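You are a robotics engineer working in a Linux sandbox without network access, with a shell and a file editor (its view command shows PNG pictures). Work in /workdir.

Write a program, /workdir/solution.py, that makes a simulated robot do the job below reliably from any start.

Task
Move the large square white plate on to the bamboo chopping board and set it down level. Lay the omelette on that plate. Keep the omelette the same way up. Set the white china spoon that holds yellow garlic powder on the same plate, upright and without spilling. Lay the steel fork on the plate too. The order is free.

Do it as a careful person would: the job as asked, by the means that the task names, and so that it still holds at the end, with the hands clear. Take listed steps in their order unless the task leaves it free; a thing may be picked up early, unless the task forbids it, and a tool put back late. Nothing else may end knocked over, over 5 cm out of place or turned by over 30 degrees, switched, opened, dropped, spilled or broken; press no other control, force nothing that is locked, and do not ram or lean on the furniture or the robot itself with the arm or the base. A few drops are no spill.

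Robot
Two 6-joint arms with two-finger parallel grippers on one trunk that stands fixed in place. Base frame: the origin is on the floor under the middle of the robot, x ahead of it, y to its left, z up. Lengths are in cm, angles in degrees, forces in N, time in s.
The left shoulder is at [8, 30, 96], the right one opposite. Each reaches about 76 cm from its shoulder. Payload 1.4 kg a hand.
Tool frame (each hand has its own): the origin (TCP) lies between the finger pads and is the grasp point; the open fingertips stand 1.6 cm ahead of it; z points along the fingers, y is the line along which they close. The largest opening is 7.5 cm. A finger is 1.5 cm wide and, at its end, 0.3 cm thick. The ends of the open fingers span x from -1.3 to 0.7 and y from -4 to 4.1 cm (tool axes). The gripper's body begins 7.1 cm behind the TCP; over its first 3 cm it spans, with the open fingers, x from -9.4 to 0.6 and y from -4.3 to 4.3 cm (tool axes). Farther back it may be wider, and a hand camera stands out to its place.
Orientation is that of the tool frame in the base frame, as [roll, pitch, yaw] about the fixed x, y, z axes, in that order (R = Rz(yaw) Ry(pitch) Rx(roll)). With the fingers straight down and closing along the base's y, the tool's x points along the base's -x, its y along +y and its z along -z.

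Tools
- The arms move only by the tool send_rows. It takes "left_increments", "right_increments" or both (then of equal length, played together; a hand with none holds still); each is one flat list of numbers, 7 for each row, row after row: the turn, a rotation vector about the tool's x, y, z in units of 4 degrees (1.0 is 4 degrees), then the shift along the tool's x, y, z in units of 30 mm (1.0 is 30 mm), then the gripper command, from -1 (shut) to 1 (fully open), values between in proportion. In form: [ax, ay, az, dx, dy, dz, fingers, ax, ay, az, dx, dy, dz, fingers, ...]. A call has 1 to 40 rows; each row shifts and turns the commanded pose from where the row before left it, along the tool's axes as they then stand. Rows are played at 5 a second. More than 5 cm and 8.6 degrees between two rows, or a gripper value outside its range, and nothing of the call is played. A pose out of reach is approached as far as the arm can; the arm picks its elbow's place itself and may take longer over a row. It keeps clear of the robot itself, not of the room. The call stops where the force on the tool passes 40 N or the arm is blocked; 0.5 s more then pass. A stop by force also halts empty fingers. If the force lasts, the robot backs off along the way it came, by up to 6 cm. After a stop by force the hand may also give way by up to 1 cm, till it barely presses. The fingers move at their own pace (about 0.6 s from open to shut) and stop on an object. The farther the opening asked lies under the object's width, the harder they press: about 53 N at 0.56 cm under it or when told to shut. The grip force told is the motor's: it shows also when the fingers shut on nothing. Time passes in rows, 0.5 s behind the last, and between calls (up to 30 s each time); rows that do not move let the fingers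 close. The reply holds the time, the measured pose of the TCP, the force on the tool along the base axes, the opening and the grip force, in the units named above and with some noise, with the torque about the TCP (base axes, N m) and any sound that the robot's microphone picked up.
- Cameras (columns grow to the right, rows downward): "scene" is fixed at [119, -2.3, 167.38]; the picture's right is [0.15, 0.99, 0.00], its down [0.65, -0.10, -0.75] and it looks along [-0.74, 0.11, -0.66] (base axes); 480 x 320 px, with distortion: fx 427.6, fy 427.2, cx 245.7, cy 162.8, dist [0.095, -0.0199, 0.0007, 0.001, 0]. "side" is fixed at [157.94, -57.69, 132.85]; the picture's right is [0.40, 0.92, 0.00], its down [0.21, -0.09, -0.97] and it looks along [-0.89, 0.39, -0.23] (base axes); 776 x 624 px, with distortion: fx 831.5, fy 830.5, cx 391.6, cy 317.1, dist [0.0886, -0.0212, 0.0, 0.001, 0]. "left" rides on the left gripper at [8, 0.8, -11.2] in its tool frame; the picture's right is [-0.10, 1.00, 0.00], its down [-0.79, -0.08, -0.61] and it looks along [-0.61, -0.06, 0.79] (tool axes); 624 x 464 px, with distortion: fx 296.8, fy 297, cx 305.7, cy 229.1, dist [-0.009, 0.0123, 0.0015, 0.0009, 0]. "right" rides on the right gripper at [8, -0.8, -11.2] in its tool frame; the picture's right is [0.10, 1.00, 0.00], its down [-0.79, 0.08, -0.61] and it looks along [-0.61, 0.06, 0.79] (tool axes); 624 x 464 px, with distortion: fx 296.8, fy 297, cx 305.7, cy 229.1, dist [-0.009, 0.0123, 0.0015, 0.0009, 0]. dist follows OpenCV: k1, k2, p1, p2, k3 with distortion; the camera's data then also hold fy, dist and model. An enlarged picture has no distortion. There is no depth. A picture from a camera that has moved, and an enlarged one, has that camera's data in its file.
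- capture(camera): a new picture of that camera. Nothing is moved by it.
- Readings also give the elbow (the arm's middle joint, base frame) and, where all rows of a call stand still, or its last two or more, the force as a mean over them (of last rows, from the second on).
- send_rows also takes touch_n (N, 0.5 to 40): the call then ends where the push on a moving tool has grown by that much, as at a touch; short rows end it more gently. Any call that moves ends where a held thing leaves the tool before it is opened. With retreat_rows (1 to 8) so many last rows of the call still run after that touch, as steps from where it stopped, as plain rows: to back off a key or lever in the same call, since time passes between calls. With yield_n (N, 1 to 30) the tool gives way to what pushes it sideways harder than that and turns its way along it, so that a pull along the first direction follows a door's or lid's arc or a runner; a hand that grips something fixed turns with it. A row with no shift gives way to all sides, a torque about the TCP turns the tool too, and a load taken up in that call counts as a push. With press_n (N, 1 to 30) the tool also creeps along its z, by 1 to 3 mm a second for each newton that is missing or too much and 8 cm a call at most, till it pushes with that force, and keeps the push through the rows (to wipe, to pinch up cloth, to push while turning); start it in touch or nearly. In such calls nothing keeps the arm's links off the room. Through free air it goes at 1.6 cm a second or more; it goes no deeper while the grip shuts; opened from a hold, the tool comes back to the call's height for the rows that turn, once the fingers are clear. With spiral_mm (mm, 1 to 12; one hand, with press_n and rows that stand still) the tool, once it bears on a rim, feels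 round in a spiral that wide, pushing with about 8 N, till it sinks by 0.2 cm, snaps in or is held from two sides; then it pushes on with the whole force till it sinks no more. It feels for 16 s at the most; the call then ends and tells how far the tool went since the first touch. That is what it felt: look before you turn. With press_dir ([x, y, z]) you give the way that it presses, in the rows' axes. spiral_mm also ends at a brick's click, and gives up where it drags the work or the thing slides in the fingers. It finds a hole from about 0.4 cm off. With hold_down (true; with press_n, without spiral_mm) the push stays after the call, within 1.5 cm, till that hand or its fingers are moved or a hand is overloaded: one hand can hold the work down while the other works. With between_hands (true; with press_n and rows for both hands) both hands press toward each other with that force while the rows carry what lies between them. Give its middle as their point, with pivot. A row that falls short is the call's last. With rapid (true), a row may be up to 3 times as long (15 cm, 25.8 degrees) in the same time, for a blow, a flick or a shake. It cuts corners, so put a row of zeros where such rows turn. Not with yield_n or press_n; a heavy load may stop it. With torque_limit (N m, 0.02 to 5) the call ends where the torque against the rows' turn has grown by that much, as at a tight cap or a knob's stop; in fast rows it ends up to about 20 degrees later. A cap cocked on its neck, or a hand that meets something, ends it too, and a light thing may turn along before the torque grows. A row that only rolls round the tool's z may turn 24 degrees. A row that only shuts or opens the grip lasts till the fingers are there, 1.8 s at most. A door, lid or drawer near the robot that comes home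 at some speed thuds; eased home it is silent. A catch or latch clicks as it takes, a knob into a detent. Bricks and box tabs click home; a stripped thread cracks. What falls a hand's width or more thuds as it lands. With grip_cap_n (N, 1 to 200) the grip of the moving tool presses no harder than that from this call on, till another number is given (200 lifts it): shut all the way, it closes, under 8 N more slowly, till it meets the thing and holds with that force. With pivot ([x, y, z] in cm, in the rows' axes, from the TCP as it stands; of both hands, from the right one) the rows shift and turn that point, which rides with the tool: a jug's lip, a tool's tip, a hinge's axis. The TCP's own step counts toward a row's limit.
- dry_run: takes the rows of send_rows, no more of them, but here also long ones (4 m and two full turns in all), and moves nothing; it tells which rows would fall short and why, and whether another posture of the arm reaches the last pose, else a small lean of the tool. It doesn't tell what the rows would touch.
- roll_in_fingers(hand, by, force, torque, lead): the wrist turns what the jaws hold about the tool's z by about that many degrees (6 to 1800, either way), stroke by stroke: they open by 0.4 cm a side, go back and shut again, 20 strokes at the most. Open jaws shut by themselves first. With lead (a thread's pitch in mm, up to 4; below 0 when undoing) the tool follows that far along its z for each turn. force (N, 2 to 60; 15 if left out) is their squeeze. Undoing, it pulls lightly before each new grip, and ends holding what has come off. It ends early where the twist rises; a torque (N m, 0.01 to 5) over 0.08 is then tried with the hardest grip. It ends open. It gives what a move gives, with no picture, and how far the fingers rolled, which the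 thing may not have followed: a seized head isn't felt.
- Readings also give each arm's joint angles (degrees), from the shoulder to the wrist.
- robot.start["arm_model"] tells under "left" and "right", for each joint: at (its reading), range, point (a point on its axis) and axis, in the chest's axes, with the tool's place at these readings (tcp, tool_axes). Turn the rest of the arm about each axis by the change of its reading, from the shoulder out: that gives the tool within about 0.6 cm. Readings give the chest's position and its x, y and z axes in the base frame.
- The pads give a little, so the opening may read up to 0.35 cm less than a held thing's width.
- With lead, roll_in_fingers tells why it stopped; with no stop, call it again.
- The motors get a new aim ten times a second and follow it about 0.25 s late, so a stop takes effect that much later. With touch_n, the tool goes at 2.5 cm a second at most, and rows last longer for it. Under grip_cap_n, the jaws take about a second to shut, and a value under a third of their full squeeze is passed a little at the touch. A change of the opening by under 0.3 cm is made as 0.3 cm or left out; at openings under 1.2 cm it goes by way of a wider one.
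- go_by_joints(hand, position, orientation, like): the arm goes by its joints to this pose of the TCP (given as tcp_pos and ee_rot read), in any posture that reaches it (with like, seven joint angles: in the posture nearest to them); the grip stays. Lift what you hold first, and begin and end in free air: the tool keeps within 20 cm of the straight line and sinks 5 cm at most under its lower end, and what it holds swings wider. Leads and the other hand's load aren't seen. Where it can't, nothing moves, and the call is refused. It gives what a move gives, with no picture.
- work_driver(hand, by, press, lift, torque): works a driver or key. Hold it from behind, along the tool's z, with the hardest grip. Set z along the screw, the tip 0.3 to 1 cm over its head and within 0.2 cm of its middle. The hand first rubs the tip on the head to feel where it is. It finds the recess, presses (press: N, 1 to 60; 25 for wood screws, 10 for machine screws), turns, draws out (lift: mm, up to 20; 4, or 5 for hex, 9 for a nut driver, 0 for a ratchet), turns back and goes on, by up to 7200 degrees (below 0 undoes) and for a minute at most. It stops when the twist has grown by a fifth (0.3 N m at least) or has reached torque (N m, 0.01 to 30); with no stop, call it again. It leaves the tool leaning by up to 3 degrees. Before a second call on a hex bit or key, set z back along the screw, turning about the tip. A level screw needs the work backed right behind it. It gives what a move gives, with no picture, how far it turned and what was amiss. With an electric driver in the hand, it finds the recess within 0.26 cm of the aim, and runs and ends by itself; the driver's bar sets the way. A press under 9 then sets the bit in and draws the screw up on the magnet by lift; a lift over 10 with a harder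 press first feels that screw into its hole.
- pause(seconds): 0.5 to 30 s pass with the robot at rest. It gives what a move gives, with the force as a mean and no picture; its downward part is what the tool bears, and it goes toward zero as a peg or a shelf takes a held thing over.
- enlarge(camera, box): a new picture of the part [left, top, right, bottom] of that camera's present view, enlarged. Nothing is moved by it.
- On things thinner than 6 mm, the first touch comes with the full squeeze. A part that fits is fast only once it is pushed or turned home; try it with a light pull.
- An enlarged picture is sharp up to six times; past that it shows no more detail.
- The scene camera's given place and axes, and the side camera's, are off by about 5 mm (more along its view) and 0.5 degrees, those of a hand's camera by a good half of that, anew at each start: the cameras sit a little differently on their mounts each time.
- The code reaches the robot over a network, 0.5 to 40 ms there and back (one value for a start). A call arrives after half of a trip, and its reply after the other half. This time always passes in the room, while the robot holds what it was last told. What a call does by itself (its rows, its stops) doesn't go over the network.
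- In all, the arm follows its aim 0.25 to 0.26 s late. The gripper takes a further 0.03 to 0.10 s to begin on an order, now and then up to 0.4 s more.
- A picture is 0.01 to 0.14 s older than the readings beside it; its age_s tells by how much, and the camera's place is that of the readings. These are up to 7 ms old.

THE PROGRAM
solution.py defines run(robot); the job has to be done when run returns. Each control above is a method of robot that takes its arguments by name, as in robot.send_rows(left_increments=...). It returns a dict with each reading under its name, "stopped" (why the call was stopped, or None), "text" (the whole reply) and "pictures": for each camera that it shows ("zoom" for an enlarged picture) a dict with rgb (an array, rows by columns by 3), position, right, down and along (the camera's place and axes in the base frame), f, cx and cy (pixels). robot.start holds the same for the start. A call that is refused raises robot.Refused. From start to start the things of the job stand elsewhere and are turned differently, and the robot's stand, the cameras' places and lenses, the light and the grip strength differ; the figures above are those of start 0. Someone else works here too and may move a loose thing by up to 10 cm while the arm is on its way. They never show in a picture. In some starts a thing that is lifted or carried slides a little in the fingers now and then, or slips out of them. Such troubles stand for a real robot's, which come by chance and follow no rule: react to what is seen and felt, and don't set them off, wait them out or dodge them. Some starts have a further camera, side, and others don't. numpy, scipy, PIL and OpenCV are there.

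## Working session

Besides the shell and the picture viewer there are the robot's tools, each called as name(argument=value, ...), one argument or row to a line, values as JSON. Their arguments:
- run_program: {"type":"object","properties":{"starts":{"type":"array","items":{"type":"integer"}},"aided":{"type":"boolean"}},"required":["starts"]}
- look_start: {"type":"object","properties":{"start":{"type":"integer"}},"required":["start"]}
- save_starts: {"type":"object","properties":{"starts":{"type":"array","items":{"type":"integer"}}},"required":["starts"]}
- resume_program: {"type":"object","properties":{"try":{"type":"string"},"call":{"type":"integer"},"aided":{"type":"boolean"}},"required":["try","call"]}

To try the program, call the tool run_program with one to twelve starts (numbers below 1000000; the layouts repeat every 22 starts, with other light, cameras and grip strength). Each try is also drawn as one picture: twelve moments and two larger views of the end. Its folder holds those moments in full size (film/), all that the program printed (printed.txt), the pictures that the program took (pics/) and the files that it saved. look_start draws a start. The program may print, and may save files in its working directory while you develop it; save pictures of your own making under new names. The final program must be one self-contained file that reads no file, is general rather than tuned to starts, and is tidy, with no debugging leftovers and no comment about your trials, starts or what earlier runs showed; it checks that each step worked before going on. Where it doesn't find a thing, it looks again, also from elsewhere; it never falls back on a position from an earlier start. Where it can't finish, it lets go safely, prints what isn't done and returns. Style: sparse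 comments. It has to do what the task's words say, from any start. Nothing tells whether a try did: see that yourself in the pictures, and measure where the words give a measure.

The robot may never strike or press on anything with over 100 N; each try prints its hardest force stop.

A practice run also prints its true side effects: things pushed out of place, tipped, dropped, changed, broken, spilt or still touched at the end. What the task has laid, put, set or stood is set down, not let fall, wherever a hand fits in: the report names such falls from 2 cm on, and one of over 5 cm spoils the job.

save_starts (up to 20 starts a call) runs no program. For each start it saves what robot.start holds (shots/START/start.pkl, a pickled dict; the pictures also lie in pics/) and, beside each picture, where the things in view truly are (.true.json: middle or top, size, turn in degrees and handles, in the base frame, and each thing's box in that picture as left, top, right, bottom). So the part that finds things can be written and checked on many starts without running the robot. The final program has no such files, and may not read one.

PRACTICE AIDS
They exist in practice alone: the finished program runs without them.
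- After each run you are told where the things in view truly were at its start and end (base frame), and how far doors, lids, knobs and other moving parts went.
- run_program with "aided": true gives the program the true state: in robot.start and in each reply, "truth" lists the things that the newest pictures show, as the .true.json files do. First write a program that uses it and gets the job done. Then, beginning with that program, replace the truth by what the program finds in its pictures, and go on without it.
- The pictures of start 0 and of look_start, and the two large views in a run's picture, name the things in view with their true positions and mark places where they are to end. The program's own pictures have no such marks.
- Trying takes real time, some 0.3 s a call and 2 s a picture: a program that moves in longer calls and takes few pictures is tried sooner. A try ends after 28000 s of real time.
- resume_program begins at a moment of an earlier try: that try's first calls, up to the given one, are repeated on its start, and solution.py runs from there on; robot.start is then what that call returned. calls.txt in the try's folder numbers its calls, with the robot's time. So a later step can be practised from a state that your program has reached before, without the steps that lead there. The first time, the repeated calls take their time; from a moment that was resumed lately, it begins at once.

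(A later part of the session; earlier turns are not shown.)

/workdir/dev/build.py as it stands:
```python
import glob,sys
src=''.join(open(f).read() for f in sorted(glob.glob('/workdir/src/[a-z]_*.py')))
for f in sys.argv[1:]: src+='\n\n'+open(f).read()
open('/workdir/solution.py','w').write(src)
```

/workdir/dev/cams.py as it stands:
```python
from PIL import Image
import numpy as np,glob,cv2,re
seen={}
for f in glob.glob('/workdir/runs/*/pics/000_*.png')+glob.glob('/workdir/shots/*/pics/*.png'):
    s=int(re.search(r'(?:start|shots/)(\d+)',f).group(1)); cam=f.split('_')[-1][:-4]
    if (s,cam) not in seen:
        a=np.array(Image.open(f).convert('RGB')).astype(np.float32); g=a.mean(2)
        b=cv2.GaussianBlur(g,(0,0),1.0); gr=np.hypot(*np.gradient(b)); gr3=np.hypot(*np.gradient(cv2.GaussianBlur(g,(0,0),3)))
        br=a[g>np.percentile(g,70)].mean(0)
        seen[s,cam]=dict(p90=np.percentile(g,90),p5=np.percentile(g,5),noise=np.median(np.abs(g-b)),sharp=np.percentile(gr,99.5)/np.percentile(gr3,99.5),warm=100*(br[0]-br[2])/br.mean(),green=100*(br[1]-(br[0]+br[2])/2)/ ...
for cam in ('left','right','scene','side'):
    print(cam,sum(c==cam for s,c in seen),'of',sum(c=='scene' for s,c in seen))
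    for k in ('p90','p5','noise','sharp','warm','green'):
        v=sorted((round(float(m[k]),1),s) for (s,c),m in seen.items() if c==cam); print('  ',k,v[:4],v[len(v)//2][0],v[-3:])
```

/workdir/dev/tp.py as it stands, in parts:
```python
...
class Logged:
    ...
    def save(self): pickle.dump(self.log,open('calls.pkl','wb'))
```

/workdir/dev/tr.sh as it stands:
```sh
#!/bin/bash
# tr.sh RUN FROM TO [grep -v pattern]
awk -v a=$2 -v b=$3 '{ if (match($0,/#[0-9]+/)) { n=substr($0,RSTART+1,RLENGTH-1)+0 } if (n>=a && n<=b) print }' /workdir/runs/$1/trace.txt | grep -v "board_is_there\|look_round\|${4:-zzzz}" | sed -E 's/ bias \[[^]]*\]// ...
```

save_starts(
  starts=[459,460,461,462,463,464,465,466,467,468,469,470,471,472,473,474,475,476,477,478],
)

```text
shots/459: start.pkl, pics/000_scene.true.json, pics/000_right.true.json, pics/000_left.true.json, pics/000_side.true.json
shots/460: start.pkl, pics/000_scene.true.json, pics/000_right.true.json, pics/000_left.true.json, pics/000_side.true.json
shots/461: start.pkl, pics/000_scene.true.json, pics/000_right.true.json, pics/000_left.true.json, pics/000_side.true.json
shots/462: start.pkl, pics/000_scene.true.json, pics/000_right.true.json, pics/000_left.true.json, pics/000_side.true.json
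shots/463: start.pkl, pics/000_scene.true.json, pics/000_right.true.json, pics/000_left.true.json, pics/000_side.true.json
shots/464: start.pkl, pics/000_scene.true.json, pics/000_right.true.json, pics/000_left.true.json, pics/000_side.true.json
shots/465: start.pkl, pics/000_scene.true.json, pics/000_right.true.json, pics/000_left.true.json, pics/000_side.true.json
shots/466: start.pkl, pics/000_scene.true.json, pics/000_right.true.json, pics/000_left.true.json, pics/000_side.true.json
shots/467: start.pkl, pics/000_scene.true.json, pics/000_right.true.json, pics/000_left.true.json, pics/000_side.true.json
shots/468: start.pkl, pics/000_scene.true.json, pics/000_right.true.json, pics/000_left.true.json, pics/000_side.true.json
shots/469: start.pkl, pics/000_scene.true.json, pics/000_right.true.json, pics/000_left.true.json, pics/000_side.true.json
shots/470: start.pkl, pics/000_scene.true.json, pics/000_right.true.json, pics/000_left.true.json, pics/000_side.true.json
shots/471: start.pkl, pics/000_scene.true.json, pics/000_right.true.json, pics/000_left.true.json, pics/000_side.true.json
shots/472: start.pkl, pics/000_scene.true.json, pics/000_right.true.json, pics/000_left.true.json, pics/000_side.true.json
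shots/473: start.pkl, pics/000_scene.true.json, pics/000_right.true.json, pics/000_left.true.json, pics/000_side.true.json
shots/474: start.pkl, pics/000_scene.true.json, pics/000_right.true.json, pics/000_left.true.json, pics/000_side.true.json
shots/475: start.pkl, pics/000_scene.true.json, pics/000_right.true.json, pics/000_left.true.json, pics/000_side.true.json
shots/476: start.pkl, pics/000_scene.true.json, pics/000_right.true.json, pics/000_left.true.json, pics/000_side.true.json
shots/477: start.pkl, pics/000_scene.true.json, pics/000_right.true.json, pics/000_left.true.json, pics/000_side.true.json
shots/478: start.pkl, pics/000_scene.true.json, pics/000_right.true.json, pics/000_left.true.json, pics/000_side.true.json
```

save_starts(
  starts=[479,480,481,482,483,484,485,486,487,488,489,490,491,492,493,494,495,496,497,498],
)

```text
shots/479: start.pkl, pics/000_scene.true.json, pics/000_right.true.json, pics/000_left.true.json, pics/000_side.true.json
shots/480: start.pkl, pics/000_scene.true.json, pics/000_right.true.json, pics/000_left.true.json, pics/000_side.true.json
shots/481: start.pkl, pics/000_scene.true.json, pics/000_right.true.json, pics/000_left.true.json, pics/000_side.true.json
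shots/482: start.pkl, pics/000_scene.true.json, pics/000_right.true.json, pics/000_left.true.json, pics/000_side.true.json
shots/483: start.pkl, pics/000_scene.true.json, pics/000_right.true.json, pics/000_left.true.json, pics/000_side.true.json
shots/484: start.pkl, pics/000_scene.true.json, pics/000_right.true.json, pics/000_left.true.json, pics/000_side.true.json
shots/485: start.pkl, pics/000_scene.true.json, pics/000_right.true.json, pics/000_left.true.json, pics/000_side.true.json
shots/486: start.pkl, pics/000_scene.true.json, pics/000_right.true.json, pics/000_left.true.json, pics/000_side.true.json
shots/487: start.pkl, pics/000_scene.true.json, pics/000_right.true.json, pics/000_left.true.json, pics/000_side.true.json
shots/488: start.pkl, pics/000_scene.true.json, pics/000_right.true.json, pics/000_left.true.json, pics/000_side.true.json
shots/489: start.pkl, pics/000_scene.true.json, pics/000_right.true.json, pics/000_left.true.json, pics/000_side.true.json
shots/490: start.pkl, pics/000_scene.true.json, pics/000_right.true.json, pics/000_left.true.json, pics/000_side.true.json
shots/491: start.pkl, pics/000_scene.true.json, pics/000_right.true.json, pics/000_left.true.json, pics/000_side.true.json
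shots/492: start.pkl, pics/000_scene.true.json, pics/000_right.true.json, pics/000_left.true.json, pics/000_side.true.json
shots/493: start.pkl, pics/000_scene.true.json, pics/000_right.true.json, pics/000_left.true.json, pics/000_side.true.json
shots/494: start.pkl, pics/000_scene.true.json, pics/000_right.true.json, pics/000_left.true.json, pics/000_side.true.json
shots/495: start.pkl, pics/000_scene.true.json, pics/000_right.true.json, pics/000_left.true.json, pics/000_side.true.json
shots/496: start.pkl, pics/000_scene.true.json, pics/000_right.true.json, pics/000_left.true.json, pics/000_side.true.json
shots/497: start.pkl, pics/000_scene.true.json, pics/000_right.true.json, pics/000_left.true.json, pics/000_side.true.json
shots/498: start.pkl, pics/000_scene.true.json, pics/000_right.true.json, pics/000_left.true.json, pics/000_side.true.json
```

```bash
cd /workdir; sed -i "s/seen\[s,cam\]=dict(/seen[s,cam]=dict(clip=100*(a.min(2)>247).mean(),/; s/for k in ('p90'/for k in ('clip','p90'/; s/v\[-3:\]/v[-5:]/; s/v\[:4\]/v[:3]/" dev/cams.py; python3 dev/cams.py
```

```text
left 301 of 301
   clip [(0.0, 2), (0.0, 3), (0.0, 4)] 0.0 [(19.9, 469), (24.1, 35), (25.0, 491), (28.7, 448), (32.4, 436)]
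   p90 [(8.3, 119), (154.0, 114), (158.0, 246)] 222.7 [(254.3, 493), (255.0, 35), (255.0, 436), (255.0, 448), (255.0, 491)]
   p5 [(0.0, 119), (33.7, 120), (36.7, 297)] 50.3 [(64.3, 74), (65.3, 35), (71.0, 491), (74.7, 448), (75.7, 436)]
   noise [(0.4, 70), (0.4, 86), (0.4, 114)] 0.8 [(1.4, 321), (1.4, 475), (1.4, 498), (1.5, 13), (1.5, 277)]
   sharp [(1.8, 2), (1.8, 24), (1.8, 34)] 2.0 [(2.3, 290), (2.3, 309), (2.3, 426), (2.3, 436), (2.8, 119)]
   warm [(-1.6, 429), (-0.7, 269), (-0.2, 209)] 12.1 [(23.1, 299), (24.7, 15), (25.9, 265), (26.6, 302), (26.7, 488)]
   green [(-2.6, 467), (-2.1, 66), (-2.1, 443)] 0.1 [(2.7, 36), (2.8, 257), (2.9, 114), (3.5, 306), (3.8, 413)]
right 301 of 301
   clip [(0.0, 0), (0.0, 1), (0.0, 3)] 0.0 [(3.6, 297), (3.7, 401), (4.6, 39), (7.0, 417), (10.8, 115)]
   p90 [(123.7, 5), (138.0, 48), (157.3, 413)] 209.3 [(245.3, 297), (248.7, 80), (249.0, 401), (250.3, 417), (252.3, 115)]
   p5 [(23.7, 5), (33.7, 299), (34.0, 48)] 49.3 [(61.0, 417), (62.0, 27), (63.0, 80), (64.0, 115), (68.7, 39)]
   noise [(0.4, 44), (0.4, 70), (0.4, 82)] 0.8 [(1.4, 248), (1.4, 258), (1.4, 404), (1.4, 436), (1.4, 450)]
   sharp [(1.8, 2), (1.8, 18), (1.8, 30)] 2.0 [(2.3, 39), (2.3, 290), (2.3, 303), (2.3, 444), (2.4, 26)]
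   warm [(-0.4, 442), (0.8, 447), (1.0, 208)] 15.2 [(26.8, 5), (27.8, 283), (29.0, 245), (29.7, 306), (30.3, 452)]
   green [(-3.5, 498), (-2.8, 245), (-2.7, 212)] 0.2 [(2.5, 291), (2.6, 447), (2.9, 207), (3.4, 318), (4.0, 320)]
scene 301 of 301
   clip [(0.0, 0), (0.0, 1), (0.0, 2)] 0.0 [(21.5, 485), (23.6, 34), (25.8, 19), (28.8, 278), (37.3, 318)]
   p90 [(164.3, 215), (178.0, 15), (182.3, 233)] 222.7 [(254.3, 34), (254.3, 485), (254.7, 19), (255.0, 278), (255.0, 318)]
   p5 [(29.7, 15), (33.0, 204), (33.0, 206)] 43.0 [(57.0, 450), (57.7, 319), (58.7, 313), (61.3, 80), (75.7, 318)]
   noise [(0.5, 5), (0.5, 23), (0.5, 30)] 0.8 [(1.6, 64), (1.6, 219), (1.6, 416), (1.7, 302), (1.8, 402)]
   sharp [(1.9, 404), (1.9, 440), (1.9, 473)] 2.3 [(2.6, 117), (2.6, 219), (2.6, 263), (2.6, 308), (2.6, 496)]
   warm [(-2.9, 415), (-2.1, 67), (-1.0, 417)] 11.6 [(22.3, 64), (22.4, 424), (24.6, 260), (25.8, 201), (49.6, 489)]
   green [(-2.8, 61), (-2.8, 213), (-2.2, 260)] 0.1 [(2.7, 444), (2.8, 241), (3.2, 209), (3.3, 70), (4.0, 475)]
side 301 of 301
   clip [(0.0, 0), (0.0, 2), (0.0, 5)] 0.0 [(15.6, 79), (18.1, 112), (22.7, 278), (23.2, 432), (25.7, 481)]
   p90 [(169.3, 251), (178.7, 297), (179.7, 201)] 217.0 [(253.3, 79), (254.7, 112), (254.7, 278), (254.7, 432), (255.0, 481)]
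   p5 [(11.7, 121), (14.3, 9), (14.7, 307)] 36.3 [(48.7, 44), (49.7, 422), (50.7, 112), (50.7, 479), (55.7, 278)]
   noise [(0.4, 6), (0.4, 13), (0.4, 46)] 0.8 [(1.4, 281), (1.4, 428), (1.4, 430), (1.4, 446), (1.5, 290)]
   sharp [(1.8, 24), (1.8, 38), (1.8, 39)] 2.0 [(2.3, 410), (2.3, 424), (2.3, 452), (2.3, 481), (2.4, 425)]
   warm [(-6.0, 1), (-4.5, 308), (-4.1, 400)] 10.7 [(20.4, 245), (21.6, 411), (21.9, 24), (22.9, 248), (29.6, 229)]
   green [(-2.7, 411), (-2.6, 440), (-2.0, 24)] 0.5 [(2.6, 281), (2.6, 458), (2.7, 251), (3.6, 252), (4.3, 400)]
```

```bash
cd /workdir; python3 - <<'E'
from PIL import Image, ImageDraw
L=[(489,'scene'),(19,'scene'),(278,'scene'),(436,'left'),(448,'left'),(491,'left')]
M=Image.new('RGB',(1440,680))
for k,(s,c) in enumerate(L):
    i=Image.open(f'shots/{s}/pics/000_{c}.png').convert('RGB'); i.thumbnail((480,360)); ImageDraw.Draw(i).text((4,4),f'{s} {c}',fill='red'); M.paste(i,(k%3*480,k//3*322))
M.save('/tmp/s1.png')
E
```

```text
(no output)
```

View /tmp/s1.png

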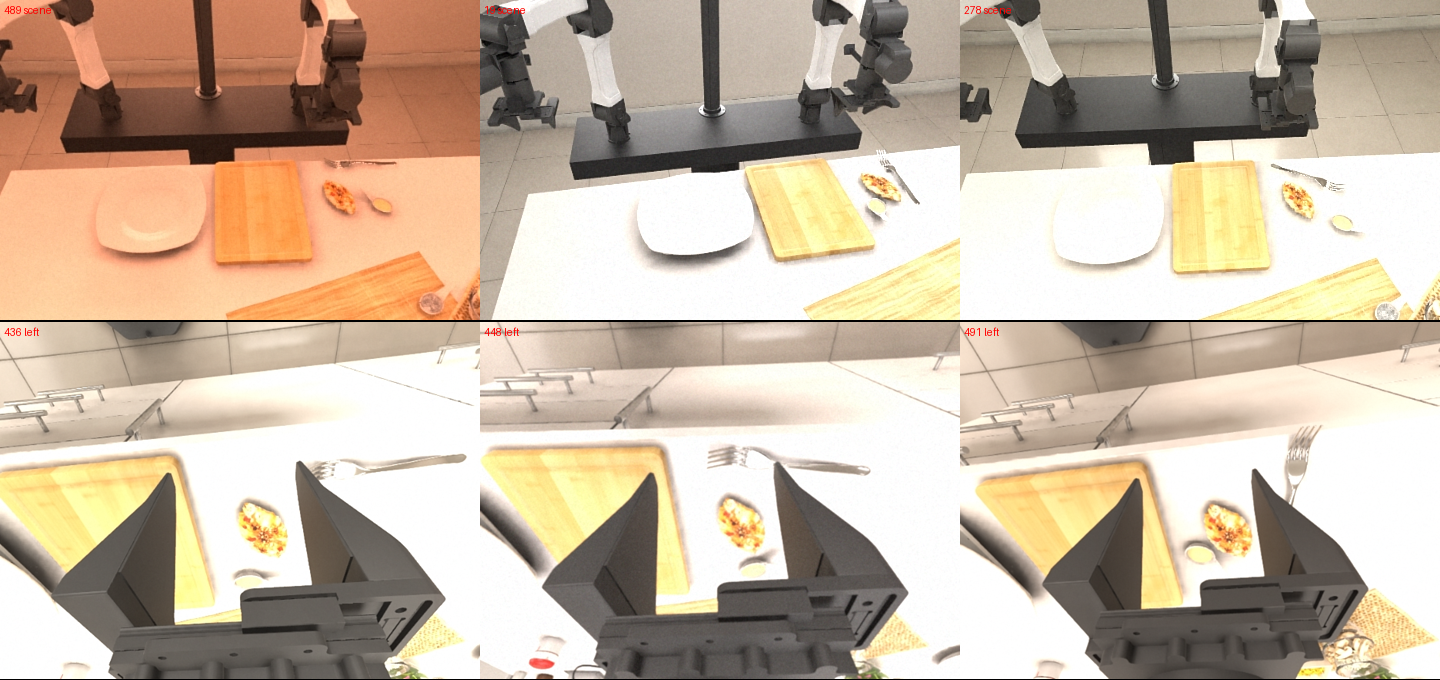

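```bash
cd /workdir; python3 dev/build.py dev/tp.py dev/trace.py; cat dev/tp.py | head -60
```

```text
import pickle,time
np.set_printoptions(precision=2,suppress=True,linewidth=200)
def truth_poses(things):
    t={x['name']:x for x in things}; o={}
    if 'bamboo chopping board' in t: b=t['bamboo chopping board']; o['board']=flat_pose(*b['centre'][:2],b['foot_top_z'][0],b['yaw'])
    if 'square dinner plate' in t: b=t['square dinner plate']; o['plate']=flat_pose(*b['centre'][:2],b['foot_top_z'][0],b['yaw'])
    if 'fork' in t: b=t['fork']; o['fork']=flat_pose(*b['centre'][:2],b['foot_top_z'][0],b['yaw'])
    if 'china garlic spoon' in t: b=t['china garlic spoon']; o['spoon']=flat_pose(*b['centre'][:2],b['foot_top_z'][0],b['yaw'])@flat_pose(1.8,0,0,0)
    if 'omelette' in t:
        b=t['omelette']; c=np.array(b['corners']); d=c[0]-c[2]; o['omelette']=flat_pose(*b['centre'][:2],b['top_z']-2.3,np.degrees(np.arctan2(d[1],d[0])))
    return o
def dump_view(v):
    return dict(f=v.f,centre=v.centre,p=v.pose.p,R=v.pose.R,rgb=v.rgb.round().astype(np.uint8),free=v.free>0.99,cast=v.cast,plate=v.plate and tuple(v.plate))
def load_view(d):
    v=View.__new__(View); v.f=d['f']; v.centre=d['centre']; v.pose=v.given=Pose(d['p'],d['R']); v.rgb=d['rgb'].astype(np.float32); v.free=d['free'].astype(np.float32)
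    v.grey=v.rgb.mean(2); v.yellow=yellowness(v.rgb); v.cast=d['cast']; v.plate=d.get('plate') and Pose(*d['plate']); return v
class Logged:
    def __init__(self,robot):
        self.r=robot; self.start=robot.start; self.Refused=robot.Refused; self.log=[]; self.n=0; self.truth={}; self.note(robot.start)
    def note(self,r):
        for t in r.get('truth') or []:
            o=self.truth.get(t['name']); self.truth[t['name']]=t
            if o and t['name'] in('square dinner plate','fork','china garlic spoon','omelette','bamboo chopping board','kitchen scale') and (o['centre'],o.get('tilt'),o.get('yaw'))!=(t['centre'],t.get('tilt'),t.get('yaw')):
                print('      TRUE #%d'%self.n,t['name'],t['centre'],'yaw',t.get('yaw'),'tilt',t.get('tilt'))
    def __getattr__(self,name):
        f=getattr(self.r,name)
        def call(**k):
            r=f(**k); self.n+=1; self.note(r)
            self.log.append((name,k,{a:b for a,b in r.items() if a not in('pictures','truth')}))
            t=r.get('text','')
            if name=='send_rows' and (r.get('stopped') or 'short' in t or 'reach' in t): print('   #%d'%self.n,r.get('stopped'),'|',' '.join(l for l in t.split('\n') if not l.startswith(('left_','right_','chest','time')))[:400])
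            return r
        return call
    def save(self): pickle.dump(self.log,open('calls.pkl','wb'))
```

run_program(
  starts=[489,436,448,491,19,485],
  aided=true,
)

```text
start 489: the program ran to its end; ended at 284 s after 162 calls; force stops 0; side effects: none; picture: runs/039_start489/film.png
truly, at the start (base frame, cm): square dinner plate middle [50.0, -12.0, 93.1], turned -90.0 degrees; chopping board top [50.7, 10.5, 91.7], turned 0.0 degrees; omelette middle [46.5, 33.0, 91.0]; china garlic spoon middle [48.3, 41.4, 91.4], turned 47.0 degrees; fork middle [35.0, 41.0, 91.1], turned -90.0 degrees; bamboo chopping board middle [49.0, 13.0, 90.9], turned 0.0 degrees; kitchen scale tare button middle [39.4, -17.5, 91.9], slid to -0.0 (shut 0.0, open 0.2); kitchen scale middle [48.0, -12.0, 90.9], turned -90.0 degrees
truly, at the end (base frame, cm): square dinner plate middle [49.2, 11.5, 93.0], turned -90.0 degrees; chopping board top [50.7, 10.5, 91.7], turned 0.0 degrees; omelette middle [46.5, 7.7, 93.6]; china garlic spoon middle [49.6, 16.4, 93.9], turned -24.0 degrees; fork middle [49.4, 12.0, 94.1], turned -25.0 degrees; kitchen scale tare button middle [39.4, -17.5, 91.9], slid to -0.0 (shut 0.0, open 0.2); bamboo chopping board middle [49.0, 13.0, 90.9], turned 0.0 degrees
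truly, parts that move: kitchen scale tare button slides from 0 (shut) to 2 (open) mm: -0 at the start, -0 to -0 on the way, -0 at the end; top right island drawer slides from 0 (shut) to 475 (open) mm: 0 at the start, 0 to 0 on the way, 0 at the end; second right island drawer slides from 0 (shut) to 475 (open) mm: 0 at the start, 0 to 0 on the way, 0 at the end; island cupboard door turns from 0 (shut) to 108 (open) degrees: 0 at the start, 0 to 0 on the way, 0 at the end

real 889

start 436: the program ran to its end; ended at 270 s after 163 calls; force stops 0; side effects: none; picture: runs/039_start436/film.png
truly, at the start (base frame, cm): square dinner plate middle [50.0, -12.0, 93.1], turned -90.0 degrees; chopping board top [50.7, 10.5, 91.7], turned 0.0 degrees; omelette middle [46.5, 33.0, 91.0]; china garlic spoon middle [58.0, 32.1, 91.4], turned -93.0 degrees; fork middle [37.9, 46.8, 91.1], turned -90.0 degrees; bamboo chopping board middle [49.0, 13.0, 90.9], turned 0.0 degrees; kitchen scale tare button middle [39.4, -17.5, 91.9], slid to -0.0 (shut 0.0, open 0.2); kitchen scale middle [48.0, -12.0, 90.9], turned -90.0 degrees
truly, at the end (base frame, cm): square dinner plate middle [49.4, 11.8, 93.0], turned -90.0 degrees; chopping board top [50.7, 10.5, 91.7], turned 0.0 degrees; omelette middle [49.0, 7.1, 93.6]; china garlic spoon middle [49.7, 16.3, 93.9], turned -19.0 degrees; fork middle [49.9, 12.3, 94.1], turned 160.0 degrees; kitchen scale tare button middle [39.4, -17.5, 91.9], slid to -0.0 (shut 0.0, open 0.2); bamboo chopping board middle [49.0, 13.0, 90.9], turned 0.0 degrees; kitchen scale middle [48.0, -12.0, 90.9], turned -90.0 degrees
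truly, parts that move: kitchen scale tare button slides from 0 (shut) to 2 (open) mm: -0 at the start, -0 to -0 on the way, -0 at the end; top right island drawer slides from 0 (shut) to 475 (open) mm: 0 at the start, 0 to 0 on the way, 0 at the end; second right island drawer slides from 0 (shut) to 475 (open) mm: 0 at the start, 0 to 0 on the way, 0 at the end; island cupboard door turns from 0 (shut) to 108 (open) degrees: 0 at the start, 0 to 0 on the way, 0 at the end

real 807

start 448: the program ran to its end; ended at 307 s after 190 calls; force stops 0; side effects: none; picture: runs/039_start448/film.png
truly, at the start (base frame, cm): square dinner plate middle [50.0, -12.0, 93.1], turned -90.0 degrees; chopping board top [50.7, 10.5, 91.7], turned 0.0 degrees; omelette middle [46.5, 33.0, 91.0]; china garlic spoon middle [55.4, 36.6, 91.4], turned -45.0 degrees; fork middle [36.4, 38.3, 91.1], turned -98.0 degrees; bamboo chopping board middle [49.0, 13.0, 90.9], turned 0.0 degrees; kitchen scale tare button middle [39.4, -17.5, 91.9], slid to -0.0 (shut 0.0, open 0.2); kitchen scale middle [48.0, -12.0, 90.9], turned -90.0 degrees
truly, at the end (base frame, cm): square dinner plate middle [48.8, 11.6, 93.0], turned -91.0 degrees; chopping board top [50.7, 10.5, 91.7], turned 0.0 degrees; omelette middle [48.0, 7.3, 93.6]; china garlic spoon middle [49.1, 17.4, 93.9], turned -26.0 degrees; fork middle [49.5, 12.5, 94.1], turned 156.0 degrees; bamboo chopping board middle [49.0, 13.0, 90.9], turned 0.0 degrees
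truly, parts that move: kitchen scale tare button slides from 0 (shut) to 2 (open) mm: -0 at the start, -0 to -0 on the way, -0 at the end; top right island drawer slides from 0 (shut) to 475 (open) mm: 0 at the start, 0 to 0 on the way, 0 at the end; second right island drawer slides from 0 (shut) to 475 (open) mm: 0 at the start, 0 to 0 on the way, 0 at the end; island cupboard door turns from 0 (shut) to 108 (open) degrees: 0 at the start, 0 to 0 on the way, 0 at the end
pose is now the measured one
#145 glide left (56.70 35.21 93.11 y136) 0.70 !! Stopped stopped in row 4 (left hand): the held thing left the
#145 lay . spoon !! Stopped stopped in row 4 (left hand): the held thing left the tool; the commanded pose is 
real 901

start 491: the program ran to its end; ended at 262 s after 162 calls; force stops 0; side effects: none; picture: runs/039_start491/film.png
truly, at the start (base frame, cm): square dinner plate middle [50.0, -12.0, 93.1], turned -90.0 degrees; chopping board top [50.7, 10.5, 91.7], turned 0.0 degrees; omelette middle [46.5, 33.0, 91.0]; china garlic spoon middle [52.1, 29.6, 91.4], turned -136.0 degrees; fork middle [41.3, 41.4, 91.1], turned 177.0 degrees; bamboo chopping board middle [49.0, 13.0, 90.9], turned 0.0 degrees; kitchen scale tare button middle [39.4, -17.5, 91.9], slid to -0.0 (shut 0.0, open 0.2); kitchen scale middle [48.0, -12.0, 90.9], turned -90.0 degrees
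truly, at the end (base frame, cm): square dinner plate middle [49.3, 11.5, 93.0], turned -90.0 degrees; chopping board top [50.7, 10.5, 91.7], turned 0.0 degrees; omelette middle [48.6, 6.7, 93.6]; china garlic spoon middle [52.4, 15.3, 93.9], turned 158.0 degrees; fork middle [49.5, 12.0, 94.1], turned 159.0 degrees; kitchen scale tare button middle [39.4, -17.5, 91.9], slid to -0.0 (shut 0.0, open 0.2); bamboo chopping board middle [49.0, 13.0, 90.9], turned 0.0 degrees
truly, parts that move: kitchen scale tare button slides from 0 (shut) to 2 (open) mm: -0 at the start, -0 to -0 on the way, -0 at the end; top right island drawer slides from 0 (shut) to 475 (open) mm: 0 at the start, 0 to 0 on the way, 0 at the end; second right island drawer slides from 0 (shut) to 475 (open) mm: 0 at the start, 0 to 0 on the way, 0 at the end; island cupboard door turns from 0 (shut) to 108 (open) degrees: 0 at the start, 0 to 0 on the way, 0 at the end

real 819

start 19: the program ran to its end; ended at 345 s after 233 calls; force stops 0; side effects: none; picture: runs/039_start19/film.png
truly, at the start (base frame, cm): square dinner plate middle [50.0, -12.0, 93.1], turned -90.0 degrees; chopping board top [50.7, 10.5, 91.7], turned 0.0 degrees; omelette middle [46.5, 33.0, 91.0]; china garlic spoon middle [54.8, 28.7, 91.4], turned 168.0 degrees; fork middle [43.4, 39.2, 91.1], turned -180.0 degrees; bamboo chopping board middle [49.0, 13.0, 90.9], turned 0.0 degrees; kitchen scale tare button middle [39.4, -17.5, 91.9], slid to -0.0 (shut 0.0, open 0.2); kitchen scale middle [48.0, -12.0, 90.9], turned -90.0 degrees
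truly, at the end (base frame, cm): square dinner plate middle [49.3, 11.9, 93.0], turned -90.0 degrees; chopping board top [50.7, 10.5, 91.7], turned 0.0 degrees; omelette middle [47.2, 8.2, 93.6]; china garlic spoon middle [52.2, 15.5, 93.9], turned 156.0 degrees; fork middle [49.5, 12.4, 94.1], turned 157.0 degrees; kitchen scale tare button middle [39.4, -17.5, 91.9], slid to -0.0 (shut 0.0, open 0.2); bamboo chopping board middle [49.0, 13.0, 90.9], turned 0.0 degrees
truly, parts that move: kitchen scale tare button slides from 0 (shut) to 2 (open) mm: -0 at the start, -0 to -0 on the way, -0 at the end; top right island drawer slides from 0 (shut) to 475 (open) mm: 0 at the start, 0 to 0 on the way, 0 at the end; second right island drawer slides from 0 (shut) to 475 (open) mm: 0 at the start, 0 to 0 on the way, 0 at the end; island cupboard door turns from 0 (shut) to 108 (open) degrees: 0 at the start, 0 to 0 on the way, 0 at the end
#87 look_at_hold . . !! Lost the omelette is not in the fingers
#87 lay . omelette !! Lost the omelette is not in the fingers
#120 lay . omelette !! Lost the omelette is not in the fingers
real 1076

start 485: the program ran to its end; ended at 295 s after 164 calls; force stops 0; side effects: none; picture: runs/039_start485/film.png
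truly, at the start (base frame, cm): square dinner plate middle [55.0, -22.0, 93.1], turned -90.0 degrees; chopping board top [55.7, 0.5, 91.7], turned 0.0 degrees; omelette middle [51.5, 23.0, 91.0]; china garlic spoon middle [58.8, 29.0, 91.4], turned 113.0 degrees; fork middle [41.5, 28.7, 91.1], turned -78.0 degrees; kitchen scale middle [53.0, -22.0, 90.9], turned -90.0 degrees; top right island drawer middle [62.7, -28.0, 77.9], slid to 0.0 (shut 0.0, open 47.5); bamboo chopping board middle [54.0, 3.0, 90.9], turned 0.0 degrees; island cupboard door middle [42.9, 29.9, 51.0], turned to 0.0 degrees (shut 0.0, open 108.0); second right island drawer middle [62.7, -28.0, 63.5], slid to 0.0 (shut 0.0, open 47.5)
truly, at the end (base frame, cm): square dinner plate middle [54.1, 1.4, 93.0], turned -76.0 degrees; chopping board top [55.7, 0.5, 91.7], turned 0.0 degrees; omelette middle [51.7, -1.9, 93.5]; china garlic spoon middle [58.9, 4.9, 93.9], turned 151.0 degrees; fork middle [55.2, 2.7, 94.2], turned -32.0 degrees; kitchen scale tare button middle [44.4, -27.5, 91.9], slid to -0.0 (shut 0.0, open 0.2); kitchen scale middle [53.0, -22.0, 90.9], turned -90.0 degrees
truly, parts that move: top right island drawer slides from 0 (shut) to 475 (open) mm: 0 at the start, 0 to 0 on the way, 0 at the end; island cupboard door turns from 0 (shut) to 108 (open) degrees: 0 at the start, 0 to 0 on the way, 0 at the end; second right island drawer slides from 0 (shut) to 475 (open) mm: 0 at the start, 0 to 0 on the way, 0 at the end; kitchen scale tare button slides from 0 (shut) to 2 (open) mm: -0 at the start, -0 to -0 on the way, -0 at the end

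real 890
```

```bash
cd /workdir; W=125 dev/tr.sh 039_start19 62 156 "travel\|find [sfp]\|laying_plan\|seek\|close_in\|follow_plate" | sed -E 's/ F=\[[^]]*\]//' | head -90
```

```text
#64 find omelette 1v (46.18 32.78 90.00 y20) score 0.51 off [ 0.23 -0.23 0. ] -3
#65 next_thing . -> omelette
#66 grip (7.5,) o=7.47 f=0.0 z=105.13
#70 find omelette 2v (46.06 32.90 90.00 y18) score 0.50 off [ 0.11 -0.11 0. ] -4
#71 grip (7.5,) o=7.47 f=0.1 z=97.22
#71 aim (46.06 32.90 90.00 y18)
#72 glide miss [-0.02 -0.1 -0.02] [ 0. 0. -0.2] z=94.62 o=7.47
#74 find omelette 2v (46.18 32.78 90.00 y18) score 0.46 off [ 0.23 -0.23 0. ] -4
#74 aim (45.70 32.66 90.00 y12)
#75 glide miss [ 0.04 -0.11 -0.03] [ 0. -0.2 0. ] z=92.52 o=7.47
#76 glide miss [-0.03 0.15 0.07] [-0.1 -0.3 0. ] z=91.91 o=7.47
#76 lower miss [-0.03 0.15 0.07] [-0.1 -0.3 0. ] z=91.91 o=7.47
 TRUE #77 omelette [46.6, 32.7, 91.0] yaw None tilt None
#77 grip (3.9, 6) o=3.74 f=1.5 z=91.81
#79 find omelette 2v (46.30 32.54 90.00 y18) score 0.31 off [ 0.25 -0.17 -0.1 ] 15
#79 look_at_hold (-1.65 0.33 1.81 y160)
 TRUE #80 omelette [46.0, 32.8, 93.1] yaw None tilt None
#80 glide miss [-0.16 0.06 -0.59] [-0.1 1. 0.1] z=95.74 o=3.73
 TRUE #81 omelette [46.0, 32.8, 93.5] yaw None tilt None
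#81 settle miss [-0.04 0.06 0.01] [-0. 0.2 -0.1] z=96.34 o=3.73
 TRUE #82 omelette [46.0, 32.8, 93.4] yaw None tilt None
#82 grip (3.5,) o=3.34 f=0.9 z=96.35
 TRUE #83 omelette [46.0, 32.8, 93.3] yaw None tilt None
#83 grip (3.1,) o=2.98 f=0.7 z=96.36
 TRUE #84 omelette [45.9, 32.9, 93.3] yaw None tilt None
#84 grip (2.7,) o=2.59 f=1.6 z=96.37
 TRUE #85 omelette [49.1, 17.7, 93.9] yaw None tilt None
#87 look_at_hold . . !! Lost the omelette is not in the fingers
#87 lay . omelette !! Lost the omelette is not in the fingers
#88 grip (2.7,) o=2.58 f=0.0 z=99.00
#89 grip (6.6000000000000005,) o=6.58 f=0.0 z=98.95
#90 glide miss [0.14 0.08 0.18] [-0.1 -0.3 0.2] z=101.73 o=6.58
#91 glide miss [ 0.15 -0.22 -0.31] [ 0.2 0.1 -0.2] z=103.95 o=6.58
#91 let_go .
#100 find omelette 3v (49.30 17.18 93.20 y26) score 0.29 off [ 0.78 -0.53 0.1 ] 7
#101 find omelette 1v (49.20 17.20 93.13 y26) score 0.35 off [ 0.68 -0.51 0.03] 7
#101 next_thing . -> omelette
#102 grip (7.5,) o=7.47 f=0.0 z=105.20
#106 find omelette 2v (48.24 17.44 93.17 y29) score 0.31 off [-0.28 -0.27 0.07] 10
#107 grip (7.5,) o=7.47 f=0.0 z=101.16
#107 aim (48.24 17.44 93.17 y29)
#108 glide miss [-0.11 -0.19 -0.48] [ 0.1 0.8 -0.3] z=97.67 o=7.47
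#110 find omelette 2v (48.00 17.32 93.13 y32) score 0.32 off [-0.52 -0.39 0.03] 14
#110 aim (48.12 17.44 93.16 y29)
#111 glide miss [ 0. 0.17 -0.13] [ 0.2 -0.1 0.1] z=95.52 o=7.47
#112 glide miss [ 0.02 -0.01 0.18] [-0.2 -0.1 0. ] z=95.13 o=7.47
#113 lower miss [ 0.04 -0.03 0.15] [-0.2 -0.1 0. ] z=95.10 o=7.47
 TRUE #114 omelette [49.3, 17.4, 93.8] yaw None tilt None
#114 grip (3.9, 6) o=3.84 f=1.8 z=95.03
#116 find omelette 2v (47.76 17.20 93.16 y35) score 0.22 off [-0.96 -0.21 0.16] 19
#116 look_at_hold (-0.19 0.00 1.89 y-180)
 TRUE #117 omelette [49.2, 17.4, 93.8] yaw None tilt None
#117 glide miss [-0.05 -0.14 0.25] [ 0.3 -0.3 -0.1] z=99.14 o=3.82
#118 grip (3.5,) o=3.52 f=0.1 z=99.15
#119 grip (3.1,) o=3.12 f=0.1 z=99.16
#120 grip (2.7,) o=2.72 f=0.0 z=99.16
#120 lay . omelette !! Lost the omelette is not in the fingers
#121 grip (2.7,) o=2.72 f=0.0 z=99.17
#122 grip (6.6000000000000005,) o=6.62 f=0.1 z=99.17
#123 glide miss [-0.08 -0.01 0.27] [-0.1 -0.4 -0. ] z=102.03 o=6.62
#124 glide miss [0.03 0.23 0.3 ] [-0.5 -0.5 0.1] z=105.18 o=6.62
#124 let_go .
#133 find omelette 3v (49.18 16.88 93.06 y16) score 0.33 off [ 0.56 -0.53 0.16] 5
#134 find omelette 1v (49.20 16.90 92.99 y16) score 0.39 off [ 0.58 -0.51 0.09] 5
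#134 next_thing . -> omelette
#135 grip (7.5,) o=7.5 f=0.1 z=105.18
#139 find omelette 2v (48.36 17.26 93.03 y22) score 0.32 off [-0.26 -0.15 0.13] 11
#140 grip (7.5,) o=7.5 f=0.2 z=101.08
#140 aim (48.36 17.26 93.03 y22)
#141 glide miss [-0.12 -0.12 -0.36] [ 0.4 0.5 -0.4] z=97.78 o=7.5
#143 find omelette 2v (48.12 17.02 93.05 y21) score 0.34 off [-0.5 -0.39 0.15] 9
#143 aim (48.12 17.14 93.07 y22)
#144 glide miss [-0.05 0.11 0.37] [-0.6 -0.6 0.2] z=95.65 o=7.5
#145 glide miss [0.05 0.15 0.38] [-0.1 -0.4 0.2] z=94.97 o=7.5
#146 lower miss [0.06 0.16 0.35] [ 0.1 -0.5 0.2] z=94.93 o=7.5
 TRUE #147 omelette [49.2, 17.2, 93.7] yaw None tilt None
#147 grip (3.9, 6) o=3.74 f=1.1 z=94.47
#148 grip (3.5,) o=3.38 f=1.9 z=94.46
#150 find omelette 2v (47.40 17.02 93.07 y22) score 0.21 off [-1.22 -0.19 0.17] 9
#150 look_at_hold (-0.07 0.11 1.40 y-180)
 TRUE #151 omelette [49.1, 17.2, 96.3] yaw None tilt None
#151 glide miss [-0.06 -0.03 -0.22] [ 0.3 0.2 -0.1] z=98.04 o=3.38
 TRUE #152 omelette [49.1, 17.1, 96.1] yaw None tilt None
#152 grip (3.1,) o=2.99 f=1.9 z=98.03
 TRUE #153 omelette [47.0, 7.9, 95.9] yaw None tilt None
 TRUE #155 omelette [46.9, 7.9, 95.8] yaw None tilt None
#155 find omelette 2v (45.46 8.60 96.60 y-11) score 0.08 off [-0.84 0.69 1. ] -13
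#155 look_at_hold (-0.07 0.11 1.40 y-180)
 TRUE #156 omelette [47.0, 7.9, 95.8] yaw None tilt None
#156 glide miss [ 0.08 0.14 -0.01] [0.2 0.2 0.3] z=97.99 o=2.99
```

```bash
cd /workdir; for r in runs/01[79]_* runs/025_* runs/039_*; do awk -v r=$(basename $r | sed 's/_start/:/') '/grip \(3.9, 6\)/&&!n{n=1; match($0,/f=[0-9.]+/); f=substr($0,RSTART+2,RLENGTH-2); match($0,/z=[0-9.]+/); z=substr($0,RSTART+2,RLENGTH-2)} n==1&&/grip \((3.5|3.1|2.7),/{t++} n==1&&/lay \. omelette/{n=2; lost=($0~/!!/)} END{printf "%s f=%s z=%s t=%d %s| ", r,f,z,t,lost?"LOST":""}' $r/trace.txt; done; ls runs/039_start19/pics | grep png | sed -n 30,40p | tr '\n' ' '
```

```text
017:67 f=1.3 z=91.85 t=1 LOST| 017:69 f=1.1 z=91.69 t=1 LOST| 017:70 f=1.1 z=91.79 t=1 LOST| 017:71 f=1.1 z=91.63 t=1 LOST| 017:74 f=0.9 z=91.83 t=1 LOST| 017:80 f=1.9 z=91.89 t=0 LOST| 017:85 f=1.3 z=91.61 t=1 LOST| 017:90 f=1.7 z=91.72 t=2 LOST| 017:94 f=1.6 z=91.84 t=1 LOST| 017:95 f=0.9 z=91.90 t=2 LOST| 019:110 f=1.2 z=91.73 t=2 | 019:111 f=2.2 z=91.80 t=2 | 019:112 f=2.0 z=91.80 t=1 | 019:113 f=1.9 z=91.75 t=0 | 019:114 f=1.8 z=91.60 t=0 | 019:115 f=1.3 z=92.01 t=0 | 019:116 f=2.4 z=91.84 t=0 | 019:117 f=1.5 z=91.58 t=1 | 019:118 f=1.7 z=91.79 t=1 | 019:119 f= z= t=0 | 019:120 f=1.9 z=91.83 t=1 | 019:121 f=1.3 z=91.59 t=1 | 025:119 f=1.9 z=91.88 t=0 | 025:201 f=2.2 z=91.88 t=2 | 025:215 f=1.9 z=91.81 t=2 | 025:219 f=1.1 z=91.80 t=1 | 025:233 f=2.1 z=91.83 t=1 | 025:260 f=1.5 z=91.86 t=1 | 025:265 f=1.6 z=91.73 t=2 | 025:269 f=1.9 z=91.72 t=2 | 025:278 f=1.4 z=91.79 t=1 | 025:279 f=1.6 z=91.83 t=1 | 025:34 f=1.6 z=91.69 t=2 | 025:35 f=1.6 z=91.88 t=2 | 039:19 f=1.5 z=91.81 t=3 LOST| 039:436 f=1.3 z=91.88 t=2 | 039:448 f=1.7 z=91.73 t=1 | 039:485 f=1.3 z=91.77 t=1 | 039:489 f=1.5 z=91.75 t=0 | 039:491 f=2.0 z=91.67 t=0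 | 078_zoom.png 083_left.png 084_zoom.png 088_left.png 089_zoom.png 094_left.png 095_zoom.png 104_left.png 105_zoom.png 113_zoom.png 114_zoom.png 
```

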